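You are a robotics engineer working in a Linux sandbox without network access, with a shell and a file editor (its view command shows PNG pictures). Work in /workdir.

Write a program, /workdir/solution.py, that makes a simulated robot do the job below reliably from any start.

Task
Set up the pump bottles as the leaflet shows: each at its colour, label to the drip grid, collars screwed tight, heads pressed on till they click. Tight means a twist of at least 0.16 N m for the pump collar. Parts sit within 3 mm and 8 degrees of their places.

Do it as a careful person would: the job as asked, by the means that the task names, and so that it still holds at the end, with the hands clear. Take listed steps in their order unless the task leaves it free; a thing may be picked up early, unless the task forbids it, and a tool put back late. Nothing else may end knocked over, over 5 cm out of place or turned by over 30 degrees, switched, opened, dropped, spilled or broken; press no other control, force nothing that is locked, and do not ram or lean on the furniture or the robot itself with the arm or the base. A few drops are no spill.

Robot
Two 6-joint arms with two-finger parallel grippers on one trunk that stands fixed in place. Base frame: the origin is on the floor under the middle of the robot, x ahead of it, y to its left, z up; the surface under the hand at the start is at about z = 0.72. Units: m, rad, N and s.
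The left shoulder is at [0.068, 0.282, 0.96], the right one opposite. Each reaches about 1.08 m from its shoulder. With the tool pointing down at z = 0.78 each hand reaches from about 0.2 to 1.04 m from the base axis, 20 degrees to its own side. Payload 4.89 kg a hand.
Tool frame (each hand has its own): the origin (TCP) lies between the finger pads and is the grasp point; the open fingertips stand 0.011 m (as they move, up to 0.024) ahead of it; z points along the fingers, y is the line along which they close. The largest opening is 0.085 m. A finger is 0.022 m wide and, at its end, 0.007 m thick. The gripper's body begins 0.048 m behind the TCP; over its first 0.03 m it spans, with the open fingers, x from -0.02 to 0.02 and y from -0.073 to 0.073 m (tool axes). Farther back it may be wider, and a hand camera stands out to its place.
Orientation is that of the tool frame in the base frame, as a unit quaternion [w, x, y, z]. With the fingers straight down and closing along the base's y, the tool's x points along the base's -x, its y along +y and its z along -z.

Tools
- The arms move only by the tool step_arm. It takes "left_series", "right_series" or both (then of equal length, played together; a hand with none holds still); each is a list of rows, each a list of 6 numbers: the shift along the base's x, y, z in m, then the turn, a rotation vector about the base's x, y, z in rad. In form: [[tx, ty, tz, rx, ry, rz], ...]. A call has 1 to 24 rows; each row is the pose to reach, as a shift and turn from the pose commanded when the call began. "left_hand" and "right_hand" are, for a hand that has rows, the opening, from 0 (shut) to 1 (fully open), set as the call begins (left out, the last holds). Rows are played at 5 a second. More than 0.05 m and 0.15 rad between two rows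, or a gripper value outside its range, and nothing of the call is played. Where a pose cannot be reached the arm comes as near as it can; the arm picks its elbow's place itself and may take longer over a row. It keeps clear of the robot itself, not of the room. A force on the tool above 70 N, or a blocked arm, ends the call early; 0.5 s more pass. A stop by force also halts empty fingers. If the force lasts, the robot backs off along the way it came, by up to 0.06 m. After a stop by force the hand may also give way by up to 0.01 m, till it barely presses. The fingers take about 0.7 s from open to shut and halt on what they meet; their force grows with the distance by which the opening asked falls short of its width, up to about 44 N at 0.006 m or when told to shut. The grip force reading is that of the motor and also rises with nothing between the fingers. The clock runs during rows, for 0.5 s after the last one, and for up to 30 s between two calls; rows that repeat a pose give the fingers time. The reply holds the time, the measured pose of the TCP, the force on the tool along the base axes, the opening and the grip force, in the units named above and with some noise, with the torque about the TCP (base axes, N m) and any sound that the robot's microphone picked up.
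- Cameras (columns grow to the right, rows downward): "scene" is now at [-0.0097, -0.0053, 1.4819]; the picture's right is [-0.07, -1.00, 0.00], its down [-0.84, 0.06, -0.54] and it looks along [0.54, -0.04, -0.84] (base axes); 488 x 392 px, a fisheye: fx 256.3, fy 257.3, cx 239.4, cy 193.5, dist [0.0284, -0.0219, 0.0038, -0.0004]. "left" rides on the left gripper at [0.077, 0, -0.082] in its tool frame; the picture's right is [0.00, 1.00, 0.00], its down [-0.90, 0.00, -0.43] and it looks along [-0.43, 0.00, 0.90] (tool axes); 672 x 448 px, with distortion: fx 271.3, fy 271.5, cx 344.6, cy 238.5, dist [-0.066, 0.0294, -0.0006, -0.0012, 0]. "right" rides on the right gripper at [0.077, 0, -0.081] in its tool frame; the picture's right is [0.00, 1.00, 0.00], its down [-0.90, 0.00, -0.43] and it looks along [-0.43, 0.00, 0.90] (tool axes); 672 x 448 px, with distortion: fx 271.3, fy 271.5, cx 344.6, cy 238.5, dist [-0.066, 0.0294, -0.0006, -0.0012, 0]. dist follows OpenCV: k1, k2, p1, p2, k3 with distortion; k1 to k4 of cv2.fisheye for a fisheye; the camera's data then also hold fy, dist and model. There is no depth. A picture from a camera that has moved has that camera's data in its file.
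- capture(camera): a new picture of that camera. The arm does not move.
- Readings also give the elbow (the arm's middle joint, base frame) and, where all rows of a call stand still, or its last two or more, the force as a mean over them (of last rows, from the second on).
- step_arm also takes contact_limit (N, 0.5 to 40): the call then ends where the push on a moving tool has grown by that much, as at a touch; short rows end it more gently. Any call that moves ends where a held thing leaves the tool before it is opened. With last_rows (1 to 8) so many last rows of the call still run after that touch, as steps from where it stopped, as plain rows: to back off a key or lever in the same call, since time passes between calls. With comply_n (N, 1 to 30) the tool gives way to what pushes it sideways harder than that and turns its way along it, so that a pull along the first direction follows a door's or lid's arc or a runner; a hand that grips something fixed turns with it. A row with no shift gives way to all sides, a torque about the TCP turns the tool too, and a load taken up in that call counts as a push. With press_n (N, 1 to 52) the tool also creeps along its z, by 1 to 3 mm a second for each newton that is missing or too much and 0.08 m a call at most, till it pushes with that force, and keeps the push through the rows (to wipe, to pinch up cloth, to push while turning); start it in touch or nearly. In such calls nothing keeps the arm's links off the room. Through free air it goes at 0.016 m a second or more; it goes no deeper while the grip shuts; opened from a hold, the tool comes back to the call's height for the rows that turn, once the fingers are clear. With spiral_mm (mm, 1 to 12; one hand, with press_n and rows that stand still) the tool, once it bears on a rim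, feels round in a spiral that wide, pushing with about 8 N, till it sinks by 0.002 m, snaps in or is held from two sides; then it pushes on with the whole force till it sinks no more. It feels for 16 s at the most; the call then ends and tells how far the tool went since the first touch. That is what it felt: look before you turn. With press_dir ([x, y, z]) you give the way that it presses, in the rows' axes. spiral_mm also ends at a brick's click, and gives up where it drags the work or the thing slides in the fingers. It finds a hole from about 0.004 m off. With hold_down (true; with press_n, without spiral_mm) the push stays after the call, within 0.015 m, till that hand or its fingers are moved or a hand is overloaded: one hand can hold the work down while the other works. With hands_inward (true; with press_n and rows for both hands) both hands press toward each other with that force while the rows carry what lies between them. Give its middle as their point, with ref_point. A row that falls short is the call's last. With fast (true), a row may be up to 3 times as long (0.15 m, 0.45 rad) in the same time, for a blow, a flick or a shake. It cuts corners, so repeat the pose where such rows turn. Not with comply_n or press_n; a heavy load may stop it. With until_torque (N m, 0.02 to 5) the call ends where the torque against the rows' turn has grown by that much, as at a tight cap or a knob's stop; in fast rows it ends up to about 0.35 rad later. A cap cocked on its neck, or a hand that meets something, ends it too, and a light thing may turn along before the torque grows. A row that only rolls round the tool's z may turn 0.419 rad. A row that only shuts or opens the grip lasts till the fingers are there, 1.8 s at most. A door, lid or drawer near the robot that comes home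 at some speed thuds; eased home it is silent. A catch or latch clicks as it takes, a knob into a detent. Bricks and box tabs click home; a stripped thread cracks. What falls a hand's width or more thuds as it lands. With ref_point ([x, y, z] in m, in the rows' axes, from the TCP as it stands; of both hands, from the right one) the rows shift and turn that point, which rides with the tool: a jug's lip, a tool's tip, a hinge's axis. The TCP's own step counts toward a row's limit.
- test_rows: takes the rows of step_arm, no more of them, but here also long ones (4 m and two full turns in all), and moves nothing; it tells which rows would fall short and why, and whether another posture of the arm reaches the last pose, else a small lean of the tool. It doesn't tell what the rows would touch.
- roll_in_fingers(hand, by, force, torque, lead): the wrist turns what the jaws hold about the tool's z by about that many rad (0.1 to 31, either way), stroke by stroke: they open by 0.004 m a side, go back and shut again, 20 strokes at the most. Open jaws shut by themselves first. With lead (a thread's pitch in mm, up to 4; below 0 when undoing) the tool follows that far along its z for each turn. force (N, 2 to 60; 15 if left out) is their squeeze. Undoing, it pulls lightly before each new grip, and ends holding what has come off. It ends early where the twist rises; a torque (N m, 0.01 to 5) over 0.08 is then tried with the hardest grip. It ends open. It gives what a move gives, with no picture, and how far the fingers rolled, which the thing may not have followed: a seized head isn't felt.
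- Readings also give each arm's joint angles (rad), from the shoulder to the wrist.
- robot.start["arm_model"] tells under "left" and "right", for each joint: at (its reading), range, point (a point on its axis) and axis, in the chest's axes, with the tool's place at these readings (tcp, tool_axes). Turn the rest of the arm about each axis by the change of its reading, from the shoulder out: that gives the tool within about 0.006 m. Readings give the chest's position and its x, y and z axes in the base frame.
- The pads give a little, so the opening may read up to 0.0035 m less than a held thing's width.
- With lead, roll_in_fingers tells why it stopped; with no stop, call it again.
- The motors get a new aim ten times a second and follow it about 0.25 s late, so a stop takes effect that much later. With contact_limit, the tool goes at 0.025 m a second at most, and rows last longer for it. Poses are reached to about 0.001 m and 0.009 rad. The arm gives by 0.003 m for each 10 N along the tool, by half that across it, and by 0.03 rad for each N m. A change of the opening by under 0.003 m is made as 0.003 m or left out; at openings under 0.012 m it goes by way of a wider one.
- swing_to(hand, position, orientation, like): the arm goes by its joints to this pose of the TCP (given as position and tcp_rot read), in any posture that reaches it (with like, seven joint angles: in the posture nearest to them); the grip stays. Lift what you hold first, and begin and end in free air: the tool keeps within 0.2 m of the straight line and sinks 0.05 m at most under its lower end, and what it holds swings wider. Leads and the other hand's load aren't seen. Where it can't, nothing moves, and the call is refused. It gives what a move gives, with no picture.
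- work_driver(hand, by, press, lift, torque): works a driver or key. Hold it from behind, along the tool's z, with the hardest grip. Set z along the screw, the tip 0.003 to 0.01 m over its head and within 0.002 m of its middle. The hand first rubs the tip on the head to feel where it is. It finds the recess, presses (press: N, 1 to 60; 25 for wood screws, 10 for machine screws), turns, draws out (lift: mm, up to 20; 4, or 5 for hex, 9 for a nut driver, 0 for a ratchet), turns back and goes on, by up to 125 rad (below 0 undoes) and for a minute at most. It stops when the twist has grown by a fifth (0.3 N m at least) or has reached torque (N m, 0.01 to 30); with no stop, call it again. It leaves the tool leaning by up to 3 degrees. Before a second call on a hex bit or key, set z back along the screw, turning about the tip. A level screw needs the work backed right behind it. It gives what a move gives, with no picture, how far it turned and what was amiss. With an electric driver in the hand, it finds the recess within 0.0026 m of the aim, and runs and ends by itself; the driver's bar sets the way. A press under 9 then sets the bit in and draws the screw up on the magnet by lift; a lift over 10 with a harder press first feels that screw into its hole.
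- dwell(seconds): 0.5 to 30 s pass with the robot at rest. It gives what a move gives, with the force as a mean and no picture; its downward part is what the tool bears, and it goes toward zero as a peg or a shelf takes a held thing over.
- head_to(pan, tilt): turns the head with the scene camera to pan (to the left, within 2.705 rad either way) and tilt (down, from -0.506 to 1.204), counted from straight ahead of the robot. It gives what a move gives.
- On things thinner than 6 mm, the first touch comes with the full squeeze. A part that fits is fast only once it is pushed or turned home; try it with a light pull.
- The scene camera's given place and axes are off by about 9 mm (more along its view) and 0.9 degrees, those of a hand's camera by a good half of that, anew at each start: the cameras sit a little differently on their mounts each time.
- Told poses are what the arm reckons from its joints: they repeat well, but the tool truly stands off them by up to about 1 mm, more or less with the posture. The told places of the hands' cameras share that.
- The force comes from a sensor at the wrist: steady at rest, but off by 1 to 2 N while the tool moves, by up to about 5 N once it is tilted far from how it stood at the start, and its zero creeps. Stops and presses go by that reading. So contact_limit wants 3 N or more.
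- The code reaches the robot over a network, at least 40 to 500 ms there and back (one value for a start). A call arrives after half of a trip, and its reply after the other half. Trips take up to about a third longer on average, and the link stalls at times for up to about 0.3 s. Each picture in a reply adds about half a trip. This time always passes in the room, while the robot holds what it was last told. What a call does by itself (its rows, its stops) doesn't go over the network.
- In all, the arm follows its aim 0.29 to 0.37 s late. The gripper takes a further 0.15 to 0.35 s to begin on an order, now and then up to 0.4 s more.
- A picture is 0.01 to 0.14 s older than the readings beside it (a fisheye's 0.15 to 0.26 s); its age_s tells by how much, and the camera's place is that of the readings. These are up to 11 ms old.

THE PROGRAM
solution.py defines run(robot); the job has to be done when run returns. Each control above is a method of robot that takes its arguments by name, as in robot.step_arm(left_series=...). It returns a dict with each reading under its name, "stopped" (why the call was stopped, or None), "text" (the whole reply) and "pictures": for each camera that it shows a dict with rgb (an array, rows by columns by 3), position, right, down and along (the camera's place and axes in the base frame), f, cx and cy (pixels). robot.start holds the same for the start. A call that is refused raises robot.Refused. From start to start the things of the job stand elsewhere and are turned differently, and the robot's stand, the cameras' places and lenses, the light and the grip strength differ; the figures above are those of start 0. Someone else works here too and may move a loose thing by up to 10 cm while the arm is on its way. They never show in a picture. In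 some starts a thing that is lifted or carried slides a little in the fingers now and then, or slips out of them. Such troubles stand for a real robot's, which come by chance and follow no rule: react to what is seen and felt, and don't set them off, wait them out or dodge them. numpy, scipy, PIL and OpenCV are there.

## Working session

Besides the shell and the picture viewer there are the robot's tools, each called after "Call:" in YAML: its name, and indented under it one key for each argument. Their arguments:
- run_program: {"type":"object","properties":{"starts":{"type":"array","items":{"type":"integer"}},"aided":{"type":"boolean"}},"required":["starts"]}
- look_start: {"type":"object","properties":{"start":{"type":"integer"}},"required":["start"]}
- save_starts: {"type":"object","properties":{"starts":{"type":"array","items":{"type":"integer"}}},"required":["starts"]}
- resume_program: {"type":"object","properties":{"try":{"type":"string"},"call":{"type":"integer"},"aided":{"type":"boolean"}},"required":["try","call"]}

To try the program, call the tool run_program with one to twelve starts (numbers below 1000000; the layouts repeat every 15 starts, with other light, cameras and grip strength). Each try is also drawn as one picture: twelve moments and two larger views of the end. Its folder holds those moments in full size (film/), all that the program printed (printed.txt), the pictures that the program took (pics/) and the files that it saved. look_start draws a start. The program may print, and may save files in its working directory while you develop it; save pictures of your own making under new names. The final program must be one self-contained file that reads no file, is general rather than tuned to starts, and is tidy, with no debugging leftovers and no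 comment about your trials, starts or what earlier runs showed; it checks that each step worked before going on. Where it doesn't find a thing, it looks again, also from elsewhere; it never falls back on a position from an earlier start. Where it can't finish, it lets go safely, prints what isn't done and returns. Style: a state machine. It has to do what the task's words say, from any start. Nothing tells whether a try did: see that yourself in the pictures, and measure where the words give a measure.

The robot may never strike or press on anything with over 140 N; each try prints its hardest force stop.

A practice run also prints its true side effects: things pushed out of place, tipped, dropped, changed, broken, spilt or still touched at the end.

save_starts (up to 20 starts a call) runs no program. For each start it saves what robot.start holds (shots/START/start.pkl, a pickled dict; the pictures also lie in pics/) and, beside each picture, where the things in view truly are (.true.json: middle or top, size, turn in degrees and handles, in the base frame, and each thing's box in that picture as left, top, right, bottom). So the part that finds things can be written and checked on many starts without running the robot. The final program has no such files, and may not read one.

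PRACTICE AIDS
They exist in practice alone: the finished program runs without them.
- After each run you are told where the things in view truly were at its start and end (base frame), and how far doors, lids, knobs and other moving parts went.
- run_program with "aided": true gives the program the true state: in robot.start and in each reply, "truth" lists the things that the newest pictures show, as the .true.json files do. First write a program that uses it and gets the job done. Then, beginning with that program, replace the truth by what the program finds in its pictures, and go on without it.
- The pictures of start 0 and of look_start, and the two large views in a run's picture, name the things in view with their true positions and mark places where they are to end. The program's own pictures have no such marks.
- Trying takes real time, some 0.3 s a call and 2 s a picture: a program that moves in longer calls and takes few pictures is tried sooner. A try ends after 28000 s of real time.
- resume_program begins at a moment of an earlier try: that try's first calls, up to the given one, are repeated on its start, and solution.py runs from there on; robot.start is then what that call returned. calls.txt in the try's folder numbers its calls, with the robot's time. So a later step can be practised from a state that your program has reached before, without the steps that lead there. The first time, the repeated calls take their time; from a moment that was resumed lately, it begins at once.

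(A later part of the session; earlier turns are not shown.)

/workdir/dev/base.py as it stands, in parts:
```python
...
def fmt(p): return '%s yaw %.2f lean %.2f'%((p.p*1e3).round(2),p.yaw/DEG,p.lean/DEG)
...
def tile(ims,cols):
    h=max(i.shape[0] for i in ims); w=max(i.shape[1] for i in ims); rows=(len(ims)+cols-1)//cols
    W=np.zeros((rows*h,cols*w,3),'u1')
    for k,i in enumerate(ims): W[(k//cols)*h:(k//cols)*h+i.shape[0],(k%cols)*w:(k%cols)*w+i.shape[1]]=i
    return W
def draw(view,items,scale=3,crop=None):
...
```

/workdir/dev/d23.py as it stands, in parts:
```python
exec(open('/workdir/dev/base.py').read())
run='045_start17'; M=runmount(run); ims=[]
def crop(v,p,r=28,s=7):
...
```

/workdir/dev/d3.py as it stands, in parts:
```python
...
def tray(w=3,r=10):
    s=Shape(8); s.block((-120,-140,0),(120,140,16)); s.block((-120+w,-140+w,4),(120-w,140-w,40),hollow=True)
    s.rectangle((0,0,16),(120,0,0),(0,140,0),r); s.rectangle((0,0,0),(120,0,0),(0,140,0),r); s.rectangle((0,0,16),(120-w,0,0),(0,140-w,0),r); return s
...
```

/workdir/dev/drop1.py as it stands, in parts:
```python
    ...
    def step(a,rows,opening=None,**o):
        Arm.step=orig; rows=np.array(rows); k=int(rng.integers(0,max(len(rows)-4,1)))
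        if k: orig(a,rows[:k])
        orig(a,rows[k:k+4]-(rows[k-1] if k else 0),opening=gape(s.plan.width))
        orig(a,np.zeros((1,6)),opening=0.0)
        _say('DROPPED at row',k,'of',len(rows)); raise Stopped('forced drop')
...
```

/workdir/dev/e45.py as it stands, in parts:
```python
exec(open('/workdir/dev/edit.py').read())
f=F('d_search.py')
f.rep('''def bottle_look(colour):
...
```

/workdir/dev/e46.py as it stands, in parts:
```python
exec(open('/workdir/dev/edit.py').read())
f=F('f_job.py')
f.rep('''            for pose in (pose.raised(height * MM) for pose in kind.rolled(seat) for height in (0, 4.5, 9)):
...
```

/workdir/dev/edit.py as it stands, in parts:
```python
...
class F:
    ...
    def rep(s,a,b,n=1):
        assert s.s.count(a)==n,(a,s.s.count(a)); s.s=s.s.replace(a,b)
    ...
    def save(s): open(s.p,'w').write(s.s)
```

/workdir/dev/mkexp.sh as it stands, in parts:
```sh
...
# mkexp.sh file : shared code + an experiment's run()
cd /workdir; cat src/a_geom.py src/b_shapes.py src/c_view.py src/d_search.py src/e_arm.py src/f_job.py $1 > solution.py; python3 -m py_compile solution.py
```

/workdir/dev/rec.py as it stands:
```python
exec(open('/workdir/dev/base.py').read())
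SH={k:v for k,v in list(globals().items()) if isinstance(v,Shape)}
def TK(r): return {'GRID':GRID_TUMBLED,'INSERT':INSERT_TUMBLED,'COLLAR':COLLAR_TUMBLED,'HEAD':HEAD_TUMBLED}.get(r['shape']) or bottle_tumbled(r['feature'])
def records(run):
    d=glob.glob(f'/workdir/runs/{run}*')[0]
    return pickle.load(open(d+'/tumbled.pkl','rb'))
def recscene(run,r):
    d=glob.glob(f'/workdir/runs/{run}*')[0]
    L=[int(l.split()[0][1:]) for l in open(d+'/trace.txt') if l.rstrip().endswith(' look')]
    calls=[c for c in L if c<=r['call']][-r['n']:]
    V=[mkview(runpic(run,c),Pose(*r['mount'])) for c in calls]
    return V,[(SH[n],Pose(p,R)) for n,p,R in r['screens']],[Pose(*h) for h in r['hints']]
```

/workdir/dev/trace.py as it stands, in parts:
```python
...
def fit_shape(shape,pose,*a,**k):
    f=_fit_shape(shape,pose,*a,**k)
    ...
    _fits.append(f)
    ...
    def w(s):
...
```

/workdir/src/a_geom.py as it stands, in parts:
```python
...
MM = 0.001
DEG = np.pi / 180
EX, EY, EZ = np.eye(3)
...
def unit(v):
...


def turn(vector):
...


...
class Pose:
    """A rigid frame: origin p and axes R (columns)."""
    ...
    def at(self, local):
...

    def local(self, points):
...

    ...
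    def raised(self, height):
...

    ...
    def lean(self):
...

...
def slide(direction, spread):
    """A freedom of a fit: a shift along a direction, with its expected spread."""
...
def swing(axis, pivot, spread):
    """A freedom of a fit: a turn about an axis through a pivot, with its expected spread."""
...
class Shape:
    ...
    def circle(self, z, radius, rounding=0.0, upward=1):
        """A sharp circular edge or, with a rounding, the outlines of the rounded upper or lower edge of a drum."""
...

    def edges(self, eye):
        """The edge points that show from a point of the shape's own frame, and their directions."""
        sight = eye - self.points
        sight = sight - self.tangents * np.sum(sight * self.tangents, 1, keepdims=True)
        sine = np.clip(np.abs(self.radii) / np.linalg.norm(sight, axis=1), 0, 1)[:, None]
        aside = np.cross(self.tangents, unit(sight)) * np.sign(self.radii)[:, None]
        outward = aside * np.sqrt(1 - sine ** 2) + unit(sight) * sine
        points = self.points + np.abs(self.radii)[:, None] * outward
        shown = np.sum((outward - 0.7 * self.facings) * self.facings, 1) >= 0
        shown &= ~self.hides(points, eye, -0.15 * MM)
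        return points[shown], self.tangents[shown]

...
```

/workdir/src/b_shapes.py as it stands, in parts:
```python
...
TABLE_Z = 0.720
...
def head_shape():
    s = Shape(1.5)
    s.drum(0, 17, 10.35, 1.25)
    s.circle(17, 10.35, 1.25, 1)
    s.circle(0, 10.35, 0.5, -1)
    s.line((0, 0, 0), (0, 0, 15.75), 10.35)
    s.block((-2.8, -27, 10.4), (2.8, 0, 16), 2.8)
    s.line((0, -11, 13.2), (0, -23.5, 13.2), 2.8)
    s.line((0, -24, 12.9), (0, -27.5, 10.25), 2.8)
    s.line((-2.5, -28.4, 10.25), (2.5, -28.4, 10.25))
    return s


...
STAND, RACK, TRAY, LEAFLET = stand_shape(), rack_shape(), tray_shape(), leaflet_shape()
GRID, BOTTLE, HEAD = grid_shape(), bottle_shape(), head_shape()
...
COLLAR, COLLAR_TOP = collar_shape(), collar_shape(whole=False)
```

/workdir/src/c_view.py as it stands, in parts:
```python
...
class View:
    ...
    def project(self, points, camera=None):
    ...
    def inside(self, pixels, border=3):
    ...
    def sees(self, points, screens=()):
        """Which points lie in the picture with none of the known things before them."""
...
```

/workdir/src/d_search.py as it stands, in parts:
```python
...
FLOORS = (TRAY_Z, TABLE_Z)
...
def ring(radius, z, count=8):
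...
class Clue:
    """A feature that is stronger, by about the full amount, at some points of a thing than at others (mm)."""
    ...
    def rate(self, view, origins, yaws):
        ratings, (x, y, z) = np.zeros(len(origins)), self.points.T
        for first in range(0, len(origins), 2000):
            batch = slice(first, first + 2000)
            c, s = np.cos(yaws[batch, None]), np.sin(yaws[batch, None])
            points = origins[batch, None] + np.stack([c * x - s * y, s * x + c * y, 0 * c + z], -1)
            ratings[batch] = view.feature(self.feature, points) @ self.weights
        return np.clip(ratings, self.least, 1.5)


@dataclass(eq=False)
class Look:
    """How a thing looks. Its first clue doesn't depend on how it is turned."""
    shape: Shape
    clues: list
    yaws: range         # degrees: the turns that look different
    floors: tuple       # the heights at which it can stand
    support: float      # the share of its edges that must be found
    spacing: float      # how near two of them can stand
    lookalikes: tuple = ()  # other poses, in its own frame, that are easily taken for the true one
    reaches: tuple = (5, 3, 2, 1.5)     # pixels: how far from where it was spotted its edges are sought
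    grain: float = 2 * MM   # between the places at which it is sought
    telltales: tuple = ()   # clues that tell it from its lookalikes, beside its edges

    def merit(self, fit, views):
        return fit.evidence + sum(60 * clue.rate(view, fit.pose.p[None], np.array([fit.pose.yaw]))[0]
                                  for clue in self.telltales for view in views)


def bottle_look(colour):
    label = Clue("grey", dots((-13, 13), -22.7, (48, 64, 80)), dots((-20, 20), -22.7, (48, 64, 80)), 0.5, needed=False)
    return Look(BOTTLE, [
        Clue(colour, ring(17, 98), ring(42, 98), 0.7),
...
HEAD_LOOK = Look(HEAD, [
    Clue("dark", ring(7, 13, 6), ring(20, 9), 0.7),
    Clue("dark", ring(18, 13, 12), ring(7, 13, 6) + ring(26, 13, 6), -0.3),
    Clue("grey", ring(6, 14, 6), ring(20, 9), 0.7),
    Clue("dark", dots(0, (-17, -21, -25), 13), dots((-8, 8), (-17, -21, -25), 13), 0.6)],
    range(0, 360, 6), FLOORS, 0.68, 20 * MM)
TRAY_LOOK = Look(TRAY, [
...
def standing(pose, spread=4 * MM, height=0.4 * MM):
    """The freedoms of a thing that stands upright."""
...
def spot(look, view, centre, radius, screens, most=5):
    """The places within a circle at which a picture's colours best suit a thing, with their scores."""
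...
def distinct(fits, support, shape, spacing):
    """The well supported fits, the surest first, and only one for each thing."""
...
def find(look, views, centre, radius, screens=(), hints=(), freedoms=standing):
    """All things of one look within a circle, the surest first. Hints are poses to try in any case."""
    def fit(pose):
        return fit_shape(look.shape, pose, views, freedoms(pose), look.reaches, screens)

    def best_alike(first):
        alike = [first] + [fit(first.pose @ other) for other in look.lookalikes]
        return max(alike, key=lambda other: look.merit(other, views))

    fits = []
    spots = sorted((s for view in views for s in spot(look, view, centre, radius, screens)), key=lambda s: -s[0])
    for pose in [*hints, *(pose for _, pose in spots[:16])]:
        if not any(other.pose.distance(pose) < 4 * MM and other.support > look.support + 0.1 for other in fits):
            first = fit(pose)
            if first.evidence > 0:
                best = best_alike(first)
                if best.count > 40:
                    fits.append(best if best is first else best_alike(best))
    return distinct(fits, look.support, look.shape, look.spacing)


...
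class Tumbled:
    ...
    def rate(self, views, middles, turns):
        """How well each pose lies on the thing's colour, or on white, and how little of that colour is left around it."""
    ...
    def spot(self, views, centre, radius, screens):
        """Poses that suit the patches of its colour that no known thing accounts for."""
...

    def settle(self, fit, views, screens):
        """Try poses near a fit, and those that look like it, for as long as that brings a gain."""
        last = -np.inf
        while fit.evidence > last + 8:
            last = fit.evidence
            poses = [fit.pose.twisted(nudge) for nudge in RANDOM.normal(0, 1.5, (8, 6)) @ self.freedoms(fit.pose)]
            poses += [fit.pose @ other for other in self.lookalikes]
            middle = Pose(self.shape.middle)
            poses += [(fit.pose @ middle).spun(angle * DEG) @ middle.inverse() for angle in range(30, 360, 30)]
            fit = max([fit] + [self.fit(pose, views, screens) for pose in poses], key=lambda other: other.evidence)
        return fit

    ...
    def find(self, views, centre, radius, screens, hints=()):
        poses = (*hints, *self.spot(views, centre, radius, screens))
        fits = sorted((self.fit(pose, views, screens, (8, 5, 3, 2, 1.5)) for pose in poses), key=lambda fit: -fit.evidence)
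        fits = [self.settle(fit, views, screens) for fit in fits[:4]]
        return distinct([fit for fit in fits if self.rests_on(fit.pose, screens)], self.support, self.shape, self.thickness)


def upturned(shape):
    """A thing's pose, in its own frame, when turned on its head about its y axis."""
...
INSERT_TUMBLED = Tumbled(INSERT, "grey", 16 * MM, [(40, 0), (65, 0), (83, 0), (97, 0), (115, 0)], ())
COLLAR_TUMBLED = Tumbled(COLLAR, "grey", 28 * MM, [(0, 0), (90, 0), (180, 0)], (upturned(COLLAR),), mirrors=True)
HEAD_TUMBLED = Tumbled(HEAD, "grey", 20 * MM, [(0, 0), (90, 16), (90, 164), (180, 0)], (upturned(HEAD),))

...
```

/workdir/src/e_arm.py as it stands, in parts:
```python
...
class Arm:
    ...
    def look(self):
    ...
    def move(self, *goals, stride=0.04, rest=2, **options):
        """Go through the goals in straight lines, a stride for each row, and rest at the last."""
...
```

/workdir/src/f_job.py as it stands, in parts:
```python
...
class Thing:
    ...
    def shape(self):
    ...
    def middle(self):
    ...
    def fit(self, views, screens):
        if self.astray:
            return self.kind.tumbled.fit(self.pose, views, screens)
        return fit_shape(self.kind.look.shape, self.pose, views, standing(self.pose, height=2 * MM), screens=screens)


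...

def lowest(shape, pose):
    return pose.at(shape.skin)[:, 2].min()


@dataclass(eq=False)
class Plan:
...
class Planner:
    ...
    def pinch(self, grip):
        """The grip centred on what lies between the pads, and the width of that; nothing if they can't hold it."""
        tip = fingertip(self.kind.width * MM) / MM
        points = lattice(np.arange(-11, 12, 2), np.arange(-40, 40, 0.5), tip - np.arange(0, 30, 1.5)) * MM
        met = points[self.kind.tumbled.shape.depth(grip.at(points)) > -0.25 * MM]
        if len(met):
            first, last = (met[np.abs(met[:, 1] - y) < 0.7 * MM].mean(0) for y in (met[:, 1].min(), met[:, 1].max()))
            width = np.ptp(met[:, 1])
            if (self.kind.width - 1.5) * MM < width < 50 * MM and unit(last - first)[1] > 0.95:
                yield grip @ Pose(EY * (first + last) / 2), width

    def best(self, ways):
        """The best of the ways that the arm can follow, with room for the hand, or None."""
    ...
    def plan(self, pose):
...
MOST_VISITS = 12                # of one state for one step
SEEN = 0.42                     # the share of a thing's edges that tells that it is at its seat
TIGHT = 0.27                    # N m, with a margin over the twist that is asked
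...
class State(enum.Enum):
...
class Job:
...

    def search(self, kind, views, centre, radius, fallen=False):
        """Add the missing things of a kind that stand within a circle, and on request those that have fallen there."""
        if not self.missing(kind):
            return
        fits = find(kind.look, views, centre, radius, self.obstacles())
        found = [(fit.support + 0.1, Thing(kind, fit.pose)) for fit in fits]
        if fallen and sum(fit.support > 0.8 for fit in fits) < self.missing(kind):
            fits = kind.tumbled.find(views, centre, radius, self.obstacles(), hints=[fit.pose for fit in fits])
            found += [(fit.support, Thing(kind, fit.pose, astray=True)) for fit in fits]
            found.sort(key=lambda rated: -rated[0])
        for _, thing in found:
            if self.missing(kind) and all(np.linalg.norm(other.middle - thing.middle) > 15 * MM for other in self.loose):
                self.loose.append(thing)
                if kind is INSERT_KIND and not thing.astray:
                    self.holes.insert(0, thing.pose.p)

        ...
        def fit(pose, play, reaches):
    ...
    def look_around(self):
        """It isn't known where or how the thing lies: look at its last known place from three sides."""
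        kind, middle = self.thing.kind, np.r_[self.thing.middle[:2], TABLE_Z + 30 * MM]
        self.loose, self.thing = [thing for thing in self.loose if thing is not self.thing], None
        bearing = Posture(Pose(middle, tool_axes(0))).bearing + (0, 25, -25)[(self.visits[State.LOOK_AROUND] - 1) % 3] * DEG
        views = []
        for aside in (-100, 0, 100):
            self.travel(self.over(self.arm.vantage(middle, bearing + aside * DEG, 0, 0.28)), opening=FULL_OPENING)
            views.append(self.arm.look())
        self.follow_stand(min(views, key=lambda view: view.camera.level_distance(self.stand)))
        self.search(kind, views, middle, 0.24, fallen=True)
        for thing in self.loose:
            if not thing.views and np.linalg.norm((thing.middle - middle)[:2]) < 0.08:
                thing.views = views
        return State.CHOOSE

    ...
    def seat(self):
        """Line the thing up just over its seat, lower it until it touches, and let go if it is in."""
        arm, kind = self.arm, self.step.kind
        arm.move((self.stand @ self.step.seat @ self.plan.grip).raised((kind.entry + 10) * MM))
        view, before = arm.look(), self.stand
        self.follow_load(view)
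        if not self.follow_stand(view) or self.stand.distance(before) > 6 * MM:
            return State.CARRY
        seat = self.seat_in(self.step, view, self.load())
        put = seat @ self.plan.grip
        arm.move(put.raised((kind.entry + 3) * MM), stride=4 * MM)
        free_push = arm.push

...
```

View /tmp/m.png

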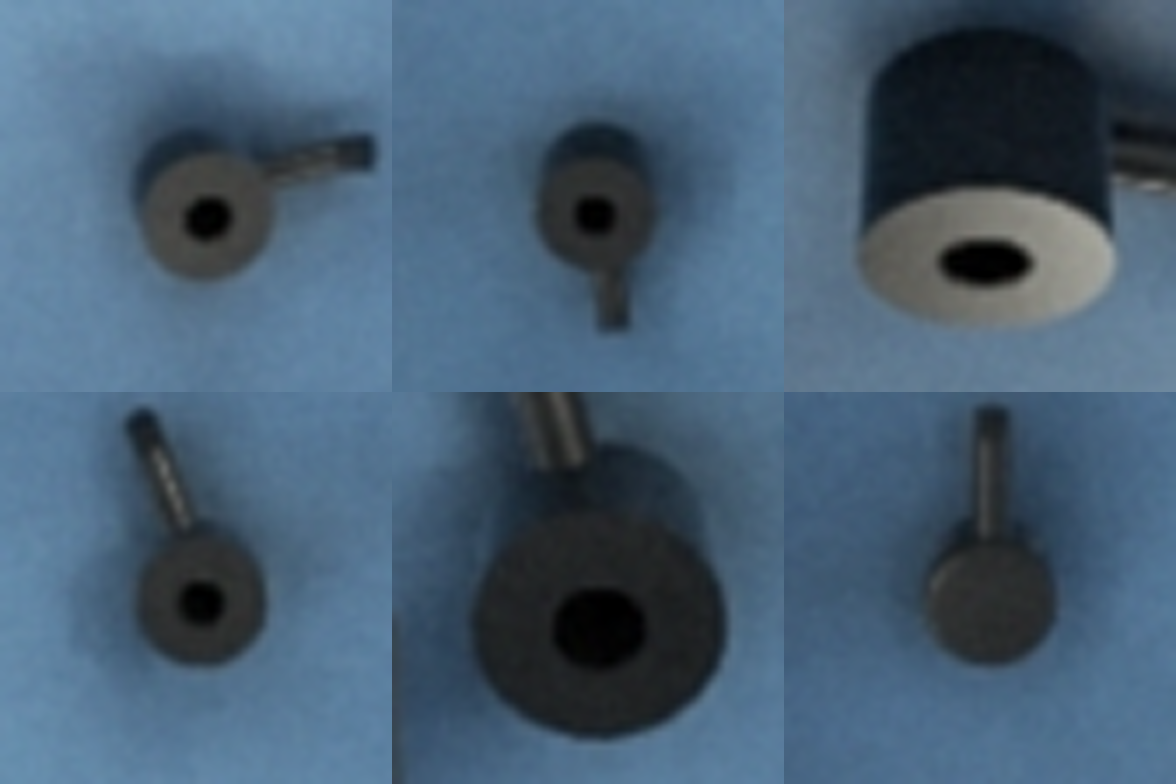

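```bash
cd /workdir; cat > dev/d24.py <<'E'
exec(open('/workdir/dev/rec.py').read())
ims=[]
for run,p,yaw in (('045_start16',(.497,-.120,.740),-28),('045_start22',(.528,-.158,.740),-32),('045_start20',(.441,-.007,.740),46)):
    R=[r for r in records(run) if r['shape']=='COLLAR' and r['n']==3 and not r['found'] and np.linalg.norm(np.array(r['centre'][:2])-p[:2])<0.05][0]
    V,S,H=recscene(run,R)
    fs=[]
    for y in range(0,360,20):
        pose=Pose(p,turn(EZ*y*DEG)@turn(EY*np.pi/2))@Pose(-COLLAR.middle)
        fs.append(COLLAR_TUMBLED.fit(pose,V,S,(8,5,3,2,1.5)))
    f=max(fs,key=lambda f:f.evidence); f=COLLAR_TUMBLED.settle(f,V,S)
    print(run,fmt(f.pose),f.pose.at(COLLAR.middle).round(3),f.count,round(f.support,2),sorted(round(g.support,2) for g in fs)[-8:])
    sp=COLLAR_TUMBLED.spot(V,R['centre'],R['radius'],S); print([int(np.linalg.norm(q.at(COLLAR.middle)-p)*1e3) for q in sp],[int(q.lean/DEG) for q in sp])
    for v in V:
        c=v.project(np.array(p)).astype(int); ims.append(draw(v,[(COLLAR,f.pose,S)],6,(c[0]-32,c[1]-32,c[0]+32,c[1]+32)))
save('/tmp/m.png',tile(ims,3))
E
python3 dev/d24.py
```

```text
045_start16 [ 500.28 -113.43  738.46] yaw -114.85 lean 79.70 [ 0.497 -0.121  0.74 ] 439 0.59 [np.float64(0.52), np.float64(0.53), np.float64(0.54), np.float64(0.55), np.float64(0.57), np.float64(0.59), np.float64(0.59), np.float64(0.59)]
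[11, 11, 211, 210, 10, 6, 210, 9, 4, 195, 17, 3] [79, 81, 92, 161, 74, 158, 21, 156, 11, 78, 26, 12]
045_start22 [ 532.23 -150.38  738.87] yaw -103.28 lean 89.66 [ 0.528 -0.158  0.739] 435 0.74 [np.float64(0.51), np.float64(0.53), np.float64(0.54), np.float64(0.55), np.float64(0.55), np.float64(0.55), np.float64(0.57), np.float64(0.61)]
[204, 0, 208, 198, 205, 200, 204, 193, 207, 205, 4, 197] [112, 97, 91, 85, 158, 156, 23, 163, 94, 19, 21, 23]
045_start20 [449.02 -11.04 740.38] yaw 135.21 lean 88.62 [ 0.443 -0.005  0.741] 436 0.7 [np.float64(0.42), np.float64(0.42), np.float64(0.64), np.float64(0.64), np.float64(0.68), np.float64(0.68), np.float64(0.69), np.float64(0.7)]
[190, 190, 207, 206, 204, 186, 197, 2, 189, 183, 184, 195] [97, 96, 84, 84, 159, 103, 155, 89, 159, 88, 28, 157]
```

View /tmp/m.png

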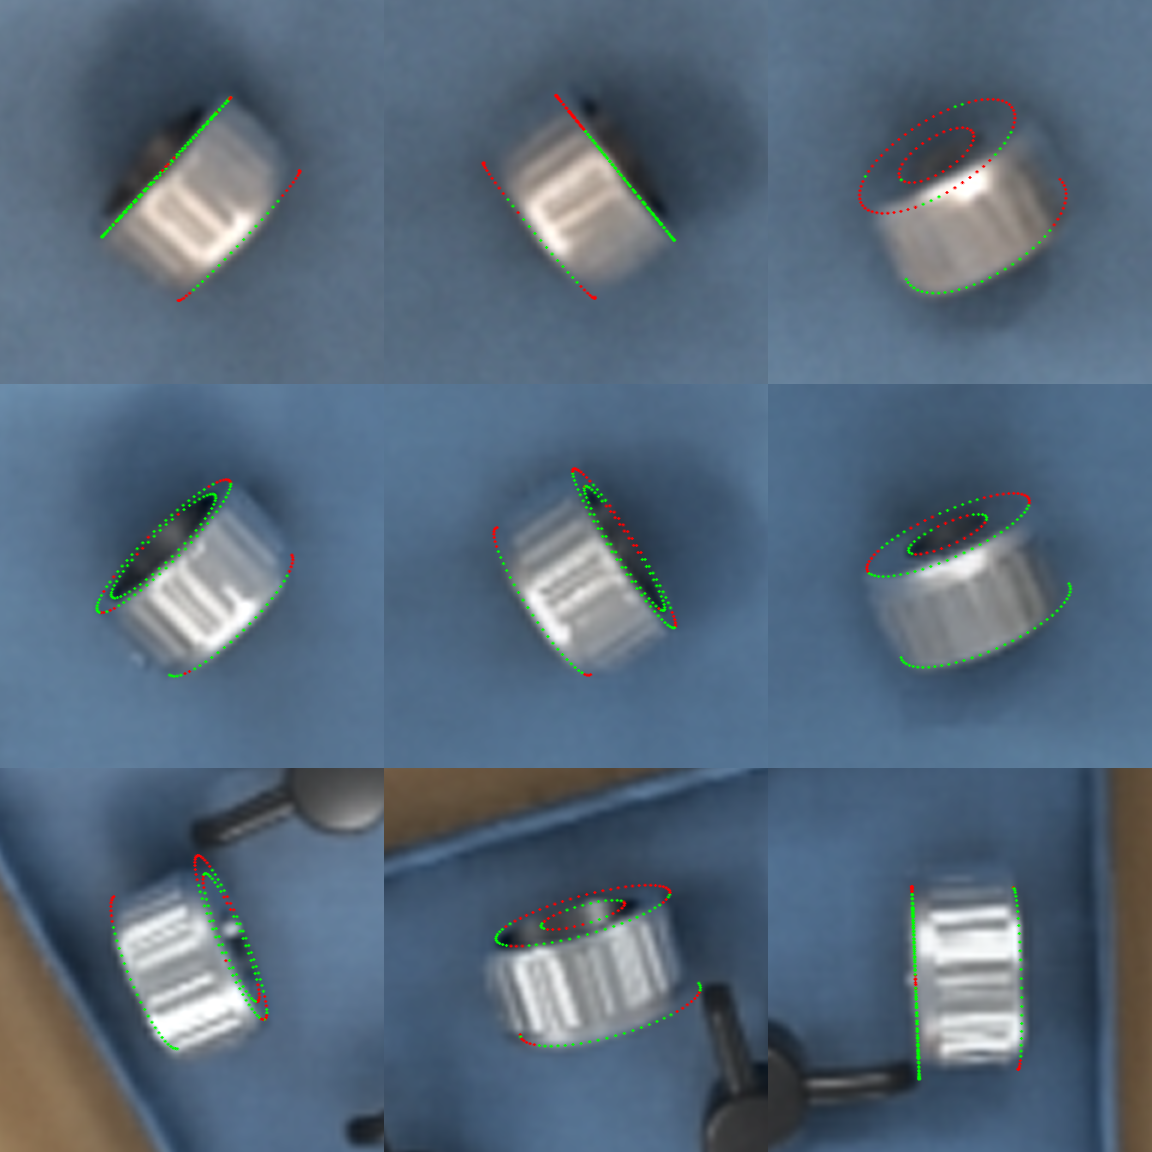

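```bash
cd /workdir; cat > dev/d25.py <<'E'
exec(open('/workdir/dev/rec.py').read())
cases=[]
for run,ps in (('045_start16',[(.497,-.120,.740),(.867,.303,.740)]),('045_start22',[(.528,-.158,.740)]),('045_start20',[(.441,-.007,.740),(.487,-.198,.740)])):
  for p in ps:
    for R in [r for r in records(run) if r['shape']=='COLLAR' and r['n']==3 and np.linalg.norm(np.array(r['centre'][:2])-p[:2])<0.07][-2:]:
        V,S,H=recscene(run,R); S=[s for s in S if s[0] is not COLLAR and s[0] is not COLLAR_TOP]
        fs=[]
        for y in range(0,360,10):
            pose=Pose(p,turn(EZ*y*DEG)@turn(EY*np.pi/2))@Pose(-COLLAR.middle); m=pose.at(COLLAR.middle)
            fs.append(fit_shape(COLLAR,pose,V,[slide(EX,3*MM),slide(EY,3*MM),slide(EZ,.4*MM),swing(EZ,m,8*DEG)],(5,3,2,1.5),S))
        fs.sort(key=lambda f:-f.evidence); ax=lambda f:int(np.arctan2(f.pose.R[1,2],f.pose.R[0,2])/DEG)
        flip=[f for f in fs if f.pose.R[:,2]@fs[0].pose.R[:,2]<-0.5][0]
        print(run,R['call'],p,'best',ax(fs[0]),fs[0].count,round(fs[0].support,2),'flip',ax(flip),flip.count,round(flip.support,2))
E
python3 dev/d25.py
```

```text
045_start16 383 (0.497, -0.12, 0.74) best -117 433 0.65 flip 62 413 0.46
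045_start16 461 (0.867, 0.303, 0.74) best -89 368 0.61 flip 89 370 0.49
045_start22 342 (0.528, -0.158, 0.74) best 37 431 0.25 flip -106 415 0.23
045_start22 362 (0.528, -0.158, 0.74) best -122 435 0.74 flip 58 411 0.54
045_start20 437 (0.441, -0.007, 0.74) best 135 436 0.68 flip -43 414 0.67
045_start20 416 (0.487, -0.198, 0.74) best 178 395 0.62 flip 0 447 0.53
```

```bash
cd /workdir; cat > dev/e47.py <<'E'
exec(open('/workdir/dev/edit.py').read())
f=F('b_shapes.py')
f.rep('''    s.circle(0, 10.35, 0.5, -1)
''','''    s.circle(0, 10.35, 0.5, -1)
    s.circle(0, 3.8)
''')
f.save()
f=F('a_geom.py')
f.rep('''    def edges(self, eye):
        """The edge points that show''','''    def lowest(self, pose):
        return pose.at(self.skin)[:, 2].min()

    def edges(self, eye):
        """The edge points that show''')
f.save()
f=F('d_search.py')
f.rep('''    telltales: tuple = ()   # clues that tell it from its lookalikes, beside its edges

    def merit(self, fit, views):
        return fit.evidence + sum(60 * clue.rate(view, fit.pose.p[None], np.array([fit.pose.yaw]))[0]
                                  for clue in self.telltales for view in views)
''','''    telltales: tuple = ()   # clues that tell it from its lookalikes, beside its edges
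    flaws: tuple = ()       # clues that show only if it isn't upright

    def merit(self, fit, views):
        return fit.evidence + sum(60 * clue.at(view, fit.pose) for clue in self.telltales for view in views)

    def flawed(self, fit, views, screens):
        return any(clue.at(view, fit.pose) > 1 for clue in self.flaws for view in views
                   if view.sees(fit.pose.at(clue.points), screens).all())
''')
f.rep('''        return np.clip(ratings, self.least, 1.5)
''','''        return np.clip(ratings, self.least, 1.5)

    def at(self, view, pose):
        return self.rate(view, pose.p[None], np.array([pose.yaw]))[0]
''')
f.rep('''    range(0, 360, 6), FLOORS, 0.68, 20 * MM)''','''    range(0, 360, 6), FLOORS, 0.68, 20 * MM, flaws=(Clue("dark", ring(1.5, 17, 4), ring(7, 17), 0.55),))''')
f.rep('''                if best.count > 40:''','''                if best.count > 40 and not look.flawed(best, views, screens):''')
f.rep('''    def settle(self, fit, views, screens):''','''    def fit_level(self, pose, views, screens):
        """A fit that keeps its lean."""
        return fit_shape(self.shape, pose, views, standing(Pose(pose.at(self.shape.middle)), height=1 * MM), screens=screens)

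    def fit_resting(self, middle, views, screens):
        """The best fit of the thing at rest on a floor, with its middle about over a point."""
        fits = []
        for rest, yaw, floor in itertools.product(self.rests, range(0, 360, 20), FLOORS):
            pose = Pose(middle, Rotation.from_euler("ZYZ", (yaw, *rest), degrees=True).as_matrix()) @ Pose(-self.shape.middle)
            fits.append(self.fit_level(pose.raised(floor - self.shape.lowest(pose)), views, screens))
        return self.fit_level(max(fits, key=lambda fit: fit.evidence).pose, views, screens)

    def settle(self, fit, views, screens):''')
f.rep('''        fits = [self.settle(fit, views, screens) for fit in fits[:4]]
''','''        resting = distinct(fits, 0.3, self.shape, self.thickness)[:3] if self.mirrors else []
        fits = [self.settle(fit, views, screens) for fit in fits[:4]]
        fits += [self.fit_resting(fit.pose.at(self.shape.middle), views, screens) for fit in resting]
''')
f.save()
f=F('f_job.py')
f.rep('''def lowest(shape, pose):
    return pose.at(shape.skin)[:, 2].min()


''','')
f.s=re.sub(r'(?<![\w.])lowest\((\w+), ',r'\1.lowest(',f.s)
f.rep('SEEN = 0.42 ','SEEN = 0.5  ')
f.save()
E
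python3 dev/e47.py; grep -n 'lowest' src/*.py | cut -c1-170
cat > dev/d26.py <<'E'
exec(open('/workdir/dev/rec.py').read())
def show(run,R,truths):
    V,S,H=recscene(run,R); T=replace(TK(R),support=0.4); t=time.time(); fs=T.find(V,R['centre'],R['radius'],S,H)
    print(run,R['call'],R['n'],'%.0fs'%(time.time()-t),' | '.join('%s l%d n%d s%.2f e%d'%((f.pose.at(T.shape.middle)*1e3).round().astype(int),f.pose.lean/DEG,f.count,f.support,min(np.linalg.norm(f.pose.at(T.shape.middle)-p) for p in truths)*1e3) for f in fs),flush=True)
C={'a':[('045_start16','COLLAR',[(.497,-.120,.740),(.867,.303,.740)],(383,461),2),('045_start24','COLLAR',[(.719,.059,.754)],None,3),('024_start23','HEAD',[(.646,.297,.729)],None,2)],
   'b':[('045_start22','COLLAR',[(.528,-.158,.740)],(342,362),2),('045_start20','COLLAR',[(.441,-.007,.740),(.487,-.198,.740)],(416,437),2),('045_start17','HEAD',[(.484,-.107,.733)],None,0)]}
for run,sh,tr,calls,k in C[sys.argv[1]]:
    Rs=[r for r in records(run) if r['shape']==sh]
    for R in ([r for r in Rs if r['call'] in calls]+[r for r in Rs if r['n']==6][-k:] if calls else Rs[-k:]): show(run,R,tr)
E
(python3 dev/d26.py a > /tmp/a.txt 2>&1 & python3 dev/d26.py b > /tmp/b.txt 2>&1; wait); cat /tmp/a.txt /tmp/b.txt
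```

```text
src/a_geom.py:221:    def lowest(self, pose):
src/d_search.py:257:            fits.append(self.fit_level(pose.raised(floor - self.shape.lowest(pose)), views, screens))
src/f_job.py:145:        points = self.points[self.points[:, 2] > gripper.lowest(tool)]
src/f_job.py:190:            take = take.raised(max(shape.lowest(pose) + 1.5 * MM - take.at(corners)[:, 2].min(), 0))
src/f_job.py:194:                    rest = rest.shifted(-np.r_[rest.at(shape.middle)[:2], shape.lowest(rest)])
src/f_job.py:392:        return top + 25 * MM - min(shape.lowest(Pose(R=at.R) @ place) for at in (tool, self.arm.pose) for shape, place in carried)
045_start16 383 3 14s [ 497 -119  738] l90 n435 s0.66 e2
045_start16 461 3 12s [867 305 740] l92 n431 s0.64 e1
045_start16 607 6 33s [867 304 740] l89 n688 s0.63 e0
045_start16 619 6 31s [867 304 740] l90 n569 s0.79 e1
045_start24 429 3 12s 
045_start24 441 6 55s [724  48 747] l120 n535 s0.59 e13
045_start24 448 3 12s [630 248 737] l54 n309 s0.85 e209
024_start23 558 6 17s 
024_start23 570 6 25s 
045_start22 342 3 12s [ 525 -178  733] l180 n420 s0.96 e21
045_start22 362 3 16s [ 528 -158  739] l89 n435 s0.74 e1
045_start22 410 6 47s [ 528 -158  739] l89 n454 s0.62 e1
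045_start22 422 6 38s [ 727 -144  739] l125 n573 s0.64 e199 | [ 754 -156  736] l89 n511 s0.46 e226
045_start20 416 3 19s [ 421 -194  739] l154 n424 s0.96 e65 | [ 488 -199  739] l91 n396 s0.64 e1
045_start20 437 3 24s [ 488 -199  740] l89 n416 s0.73 e1 | [443  -5 741] l88 n437 s0.71 e2
045_start20 521 6 36s [ 550 -177  740] l90 n420 s0.44 e66
045_start20 533 6 48s [1054  545  737] l90 n594 s0.50 e825 | [ 533 -195  741] l90 n405 s0.44 e45
045_start17 424 3 9s [ 482 -104  733] l178 n314 s0.93 e3
```

```bash
cd /workdir; cat > dev/d27.py <<'E'
exec(open('/workdir/dev/rec.py').read())
ims=[]
for run,sh,call,p in (('045_start24','COLLAR',448,(.630,.248,.737)),('045_start24','COLLAR',448,(.719,.059,.754)),('024_start23','HEAD',570,(.646,.297,.729))):
    R=[r for r in records(run) if r['shape']==sh and r['call']==call][0]; V,S,H=recscene(run,R); k=0
    for v in V:
        c=v.project(np.array(p))
        if v.inside(c,10) and k<3:
            c=c.astype(int); k+=1; im=cv2.copyMakeBorder(v.rgb.astype('u1'),45,45,45,45,0)[c[1]:c[1]+90,c[0]:c[0]+90]; ims.append(cv2.resize(im,None,fx=4,fy=4,interpolation=cv2.INTER_CUBIC))
    ims+=[np.zeros((360,360,3),'u1')]*(3-k)
save('/tmp/m.png',tile(ims,3))
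E
python3 dev/d27.py
```

```text
(no output)
```

View /tmp/m.png

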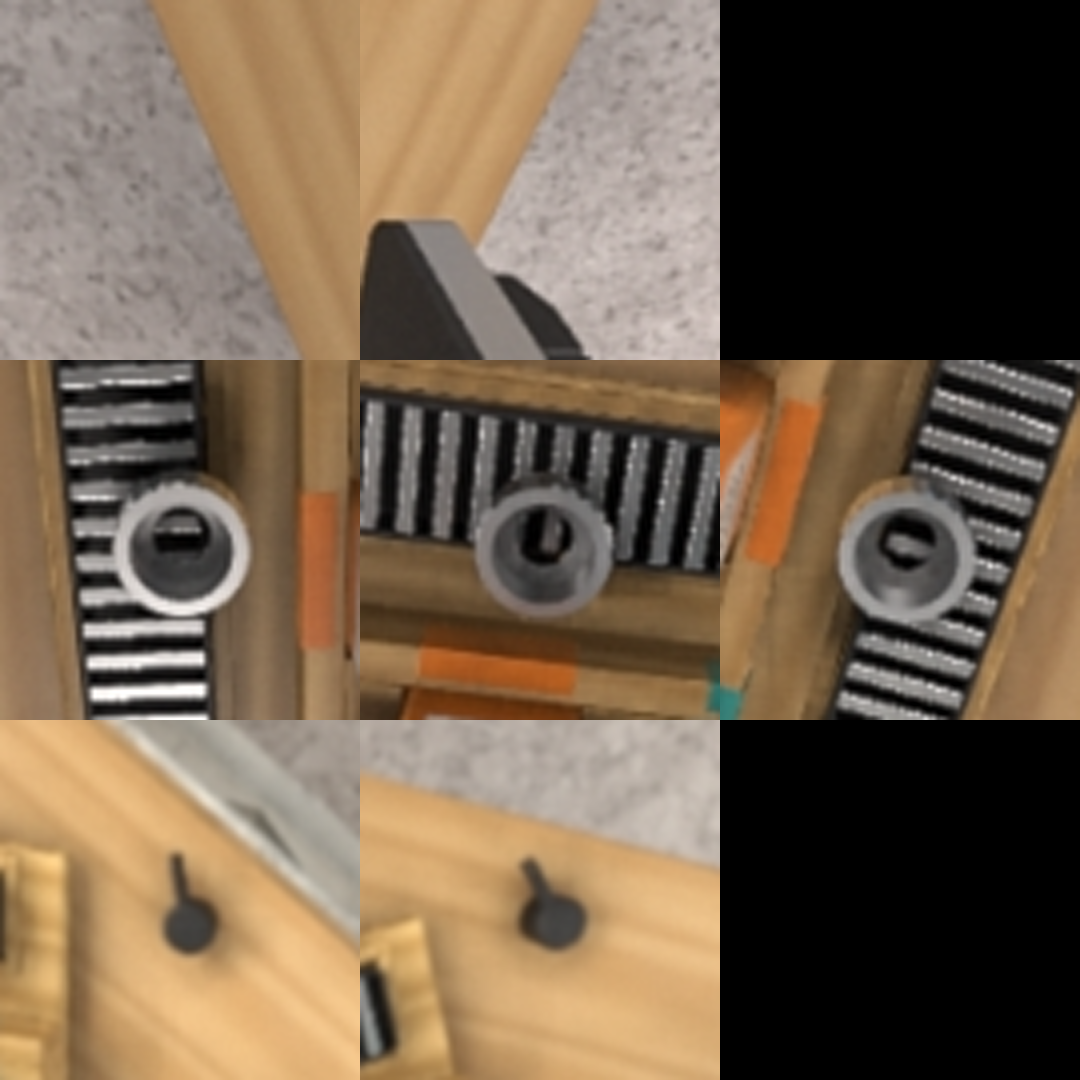

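```bash
cd /workdir; cat > dev/d28.py <<'E'
exec(open('/workdir/dev/rec.py').read())
run='024_start23'; p=np.array((.646,.297,.729))
for R in [r for r in records(run) if r['shape']=='HEAD'][-3:]:
    V,S,H=recscene(run,R); print(R['call'],R['n'],[ (fmt(f.pose),f.count,round(f.support,2)) for f in find(HEAD_LOOK,V,*((0.7,0.1),0.6),S)])
    for v in V:
        sp=[(round(s,2),q) for s,q in spot(HEAD_LOOK,v,(0.7,0.1),0.6,S)]
        print('  ',v.inside(v.project(p)),[(s,int(np.linalg.norm(q.p[:2]-p[:2])*1e3)) for s,q in sp])
        for s,q in sp:
            if np.linalg.norm(q.p[:2]-p[:2])<0.02:
                print('      ',[(f.count,round(f.support,2),(f.pose.p*1e3).round(1)) for z in (0,-0.004) for f in [fit_shape(HEAD,q.raised(z),V,standing(q),screens=S)]])
E
python3 dev/d28.py
```

```text
546 6 []
   True [(np.float64(1.32), 9), (np.float64(0.11), 286), (np.float64(0.11), 298), (np.float64(0.1), 286), (np.float64(0.1), 277)]
       [(251, np.float64(0.66), array([654. , 297. , 723.8])), (249, np.float64(0.93), array([655. , 297.8, 720.1]))]
   True [(np.float64(0.83), 6), (np.float64(0.14), 323), (np.float64(0.13), 307), (np.float64(0.13), 307), (np.float64(0.12), 323)]
       [(252, np.float64(0.64), array([653.8, 296.8, 723.8])), (250, np.float64(0.92), array([655. , 297.7, 720.1]))]
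   True [(np.float64(0.95), 6), (np.float64(0.25), 8)]
       [(251, np.float64(0.63), array([653.6, 296.3, 723.9])), (250, np.float64(0.92), array([655. , 297.6, 720.1]))]
       [(260, np.float64(0.23), array([638.6, 286. , 723.9])), (261, np.float64(0.28), array([638.6, 285.5, 720. ]))]
   False [(np.float64(0.1), 607), (np.float64(0.06), 598), (np.float64(0.05), 601), (np.float64(0.04), 593), (np.float64(0.04), 569)]
   False [(np.float64(0.11), 367), (np.float64(0.1), 365), (np.float64(0.09), 347), (np.float64(0.09), 345), (np.float64(0.08), 356)]
   False [(np.float64(0.03), 468), (np.float64(0.02), 379)]
558 6 []
   True [(np.float64(1.87), 10), (np.float64(0.08), 5), (np.float64(0.05), 134), (np.float64(0.05), 137), (np.float64(0.05), 222)]
       [(251, np.float64(0.53), array([654.7, 297.9, 723.8])), (252, np.float64(0.96), array([655.1, 297.9, 720. ]))]
       [(268, np.float64(0.46), array([654.5, 297.7, 723.9])), (268, np.float64(0.66), array([655. , 297.8, 720. ]))]
   True [(np.float64(1.02), 8), (np.float64(0.19), 321), (np.float64(0.19), 318), (np.float64(0.18), 303), (np.float64(0.16), 332)]
       [(253, np.float64(0.58), array([654.5, 297.7, 723.9])), (250, np.float64(0.98), array([655.1, 297.8, 720. ]))]
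   True [(np.float64(1.29), 6), (np.float64(0.35), 4), (np.float64(0.06), 153)]
       [(250, np.float64(0.58), array([653.6, 296.7, 723.9])), (249, np.float64(0.96), array([655.1, 297.6, 720. ]))]
       [(261, np.float64(0.44), array([653.3, 296.6, 723.9])), (266, np.float64(0.63), array([654.6, 297.4, 720. ]))]
   False [(np.float64(0.06), 604), (np.float64(0.04), 554), (np.float64(0.03), 568), (np.float64(0.02), 359), (np.float64(0.02), 275)]
   False [(np.float64(0.12), 377), (np.float64(0.09), 377), (np.float64(0.08), 409), (np.float64(0.05), 393), (np.float64(0.04), 468)]
   False [(np.float64(0.02), 216), (np.float64(0.02), 160), (np.float64(0.02), 301), (np.float64(0.02), 199), (np.float64(0.02), 255)]
570 6 []
   True [(np.float64(1.69), 8), (np.float64(0.11), 301), (np.float64(0.11), 302), (np.float64(0.11), 309), (np.float64(0.1), 317)]
       [(169, np.float64(0.64), array([654.5, 298. , 723.9])), (172, np.float64(0.98), array([654.9, 298.1, 719.9]))]
   True [(np.float64(1.23), 4), (np.float64(0.27), 2), (np.float64(0.06), 309), (np.float64(0.06), 309), (np.float64(0.05), 292)]
       [(171, np.float64(0.61), array([654.3, 297.6, 723.9])), (172, np.float64(0.98), array([654.8, 298. , 719.9]))]
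       [(176, np.float64(0.53), array([654.5, 297.9, 723.9])), (179, np.float64(0.76), array([654.7, 298. , 720. ]))]
   False [(np.float64(0.13), 602), (np.float64(0.03), 600)]
   False [(np.float64(0.04), 607), (np.float64(0.03), 771), (np.float64(0.03), 598)]
   False [(np.float64(0.11), 569), (np.float64(0.09), 371), (np.float64(0.08), 369), (np.float64(0.06), 333), (np.float64(0.06), 344)]
   False [(np.float64(0.03), 373), (np.float64(0.03), 468)]
```

```bash
cd /workdir; cat > dev/e48.py <<'E'
exec(open('/workdir/dev/edit.py').read())
f=F('d_search.py')
f.rep('''    floors: tuple       # the heights at which it can stand
''','''    floors: tuple       # the heights at which it stands in a tray and outside
''')
f.rep('''    fits = []
    spots = sorted((s for view in views for s in spot(look, view, centre, radius, screens)), key=lambda s: -s[0])
    for pose in [*hints, *(pose for _, pose in spots[:16])]:
''','''    def grounded(pose):
        in_tray = any(shape is TRAY and (np.abs(tray.local(pose.p)) < TRAY.high)[:2].all() for shape, tray in screens)
        return pose.raised(look.floors[0 if in_tray else -1] - pose.p[2])

    fits = []
    spots = sorted((s for view in views for s in spot(look, view, centre, radius, screens)), key=lambda s: -s[0])
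    for pose in [*hints, *(grounded(pose) for _, pose in spots[:16])]:
''')
f.rep('(upturned(COLLAR),), mirrors=True)','(upturned(COLLAR),),\n                         mirrors=True, support=0.6)')
f.save()
f=F('f_job.py')
f.rep('''            return self.kind.tumbled.fit(self.pose, views, screens)
''','''            fits = (fit(self.pose, views, screens) for fit in (self.kind.tumbled.fit_level, self.kind.tumbled.fit))
            return max(fits, key=lambda fit: fit.evidence)
''')
f.rep('''            if (self.kind.width - 1.5) * MM < width < 50 * MM and unit(last - first)[1] > 0.95:''',
'''            widest = self.kind.width + 1.5 if self.kind.loose_at else 50
            if self.kind.width - 1.5 < width / MM < widest and unit(last - first)[1] > 0.95:''')
f.rep('''    def search(self, kind, views, centre, radius, fallen=False):''','''    def search(self, kind, views, centre, radius, fallen=False, hints=()):''')
f.rep('''hints=[fit.pose for fit in fits])''','''[*hints, *(fit.pose for fit in fits)])''')
f.rep('''        kind, middle = self.thing.kind, np.r_[self.thing.middle[:2], TABLE_Z + 30 * MM]
''','''        kind, last, middle = self.thing.kind, self.thing.pose, np.r_[self.thing.middle[:2], TABLE_Z + 30 * MM]
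''')
f.rep("self.search(kind, views, middle, 0.24, fallen=True)","self.search(kind, views, middle, 0.24, fallen=True, hints=[last])")
f.rep('''        arm.move((self.stand @ self.step.seat @ self.plan.grip).raised((kind.entry + 10) * MM))
''','''        above = (self.stand @ self.step.seat @ self.plan.grip).raised((kind.entry + 10) * MM)
        if not arm.move(above, stride=10 * MM, contact_limit=8):
            return State.CARRY
''')
f.save()
E
python3 dev/e48.py; grep -n 'find(' src/f_job.py | cut -c1-190; python3 dev/d28.py | grep -E '^[0-9]'
```

```text
422:        fits = find(kind.look, views, centre, radius, self.obstacles())
425:            fits = kind.tumbled.find(views, centre, radius, self.obstacles(), [*hints, *(fit.pose for fit in fits)])
439:            fits = find(look, [view], self.stand.p, 0.15, hiding, hints=[fits[0].pose])
524:        fits = [fit for view in self.views for fit in find(look, [view], *TABLE_CIRCLE, freedoms=freedoms)]
551:                          for fit in find(look, self.views, *TABLE_CIRCLE)[:number]]
604:        fits = find(kind.look, thing.views, pose.p, 0.13, self.obstacles(), hints=[pose])
546 6 [('[654.99 297.76 720.08] yaw -86.68 lean 0.00', 249, np.float64(0.93))]
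558 6 [('[655.1  297.89 720.01] yaw -85.70 lean 0.00', 252, np.float64(0.96))]
570 6 [('[654.84 298.01 719.91] yaw -86.16 lean 0.00', 172, np.float64(0.98))]
```

```bash
cd /workdir && ./build.sh && wc -l solution.py src/*.py && cat build.sh && python3 -c "import ast;ast.parse(open('solution.py').read())"
```

```text
2072 solution.py
  2072 solution.py
   267 src/a_geom.py
   157 src/b_shapes.py
   178 src/c_view.py
   328 src/d_search.py
   172 src/e_arm.py
   902 src/f_job.py
  4076 total
#!/bin/sh
cd /workdir; cat src/a_geom.py src/b_shapes.py src/c_view.py src/d_search.py src/e_arm.py src/f_job.py > solution.py
[ "$1" = final ] || cat dev/trace.py >> solution.py
python3 -m py_compile solution.py && wc -l solution.py
```

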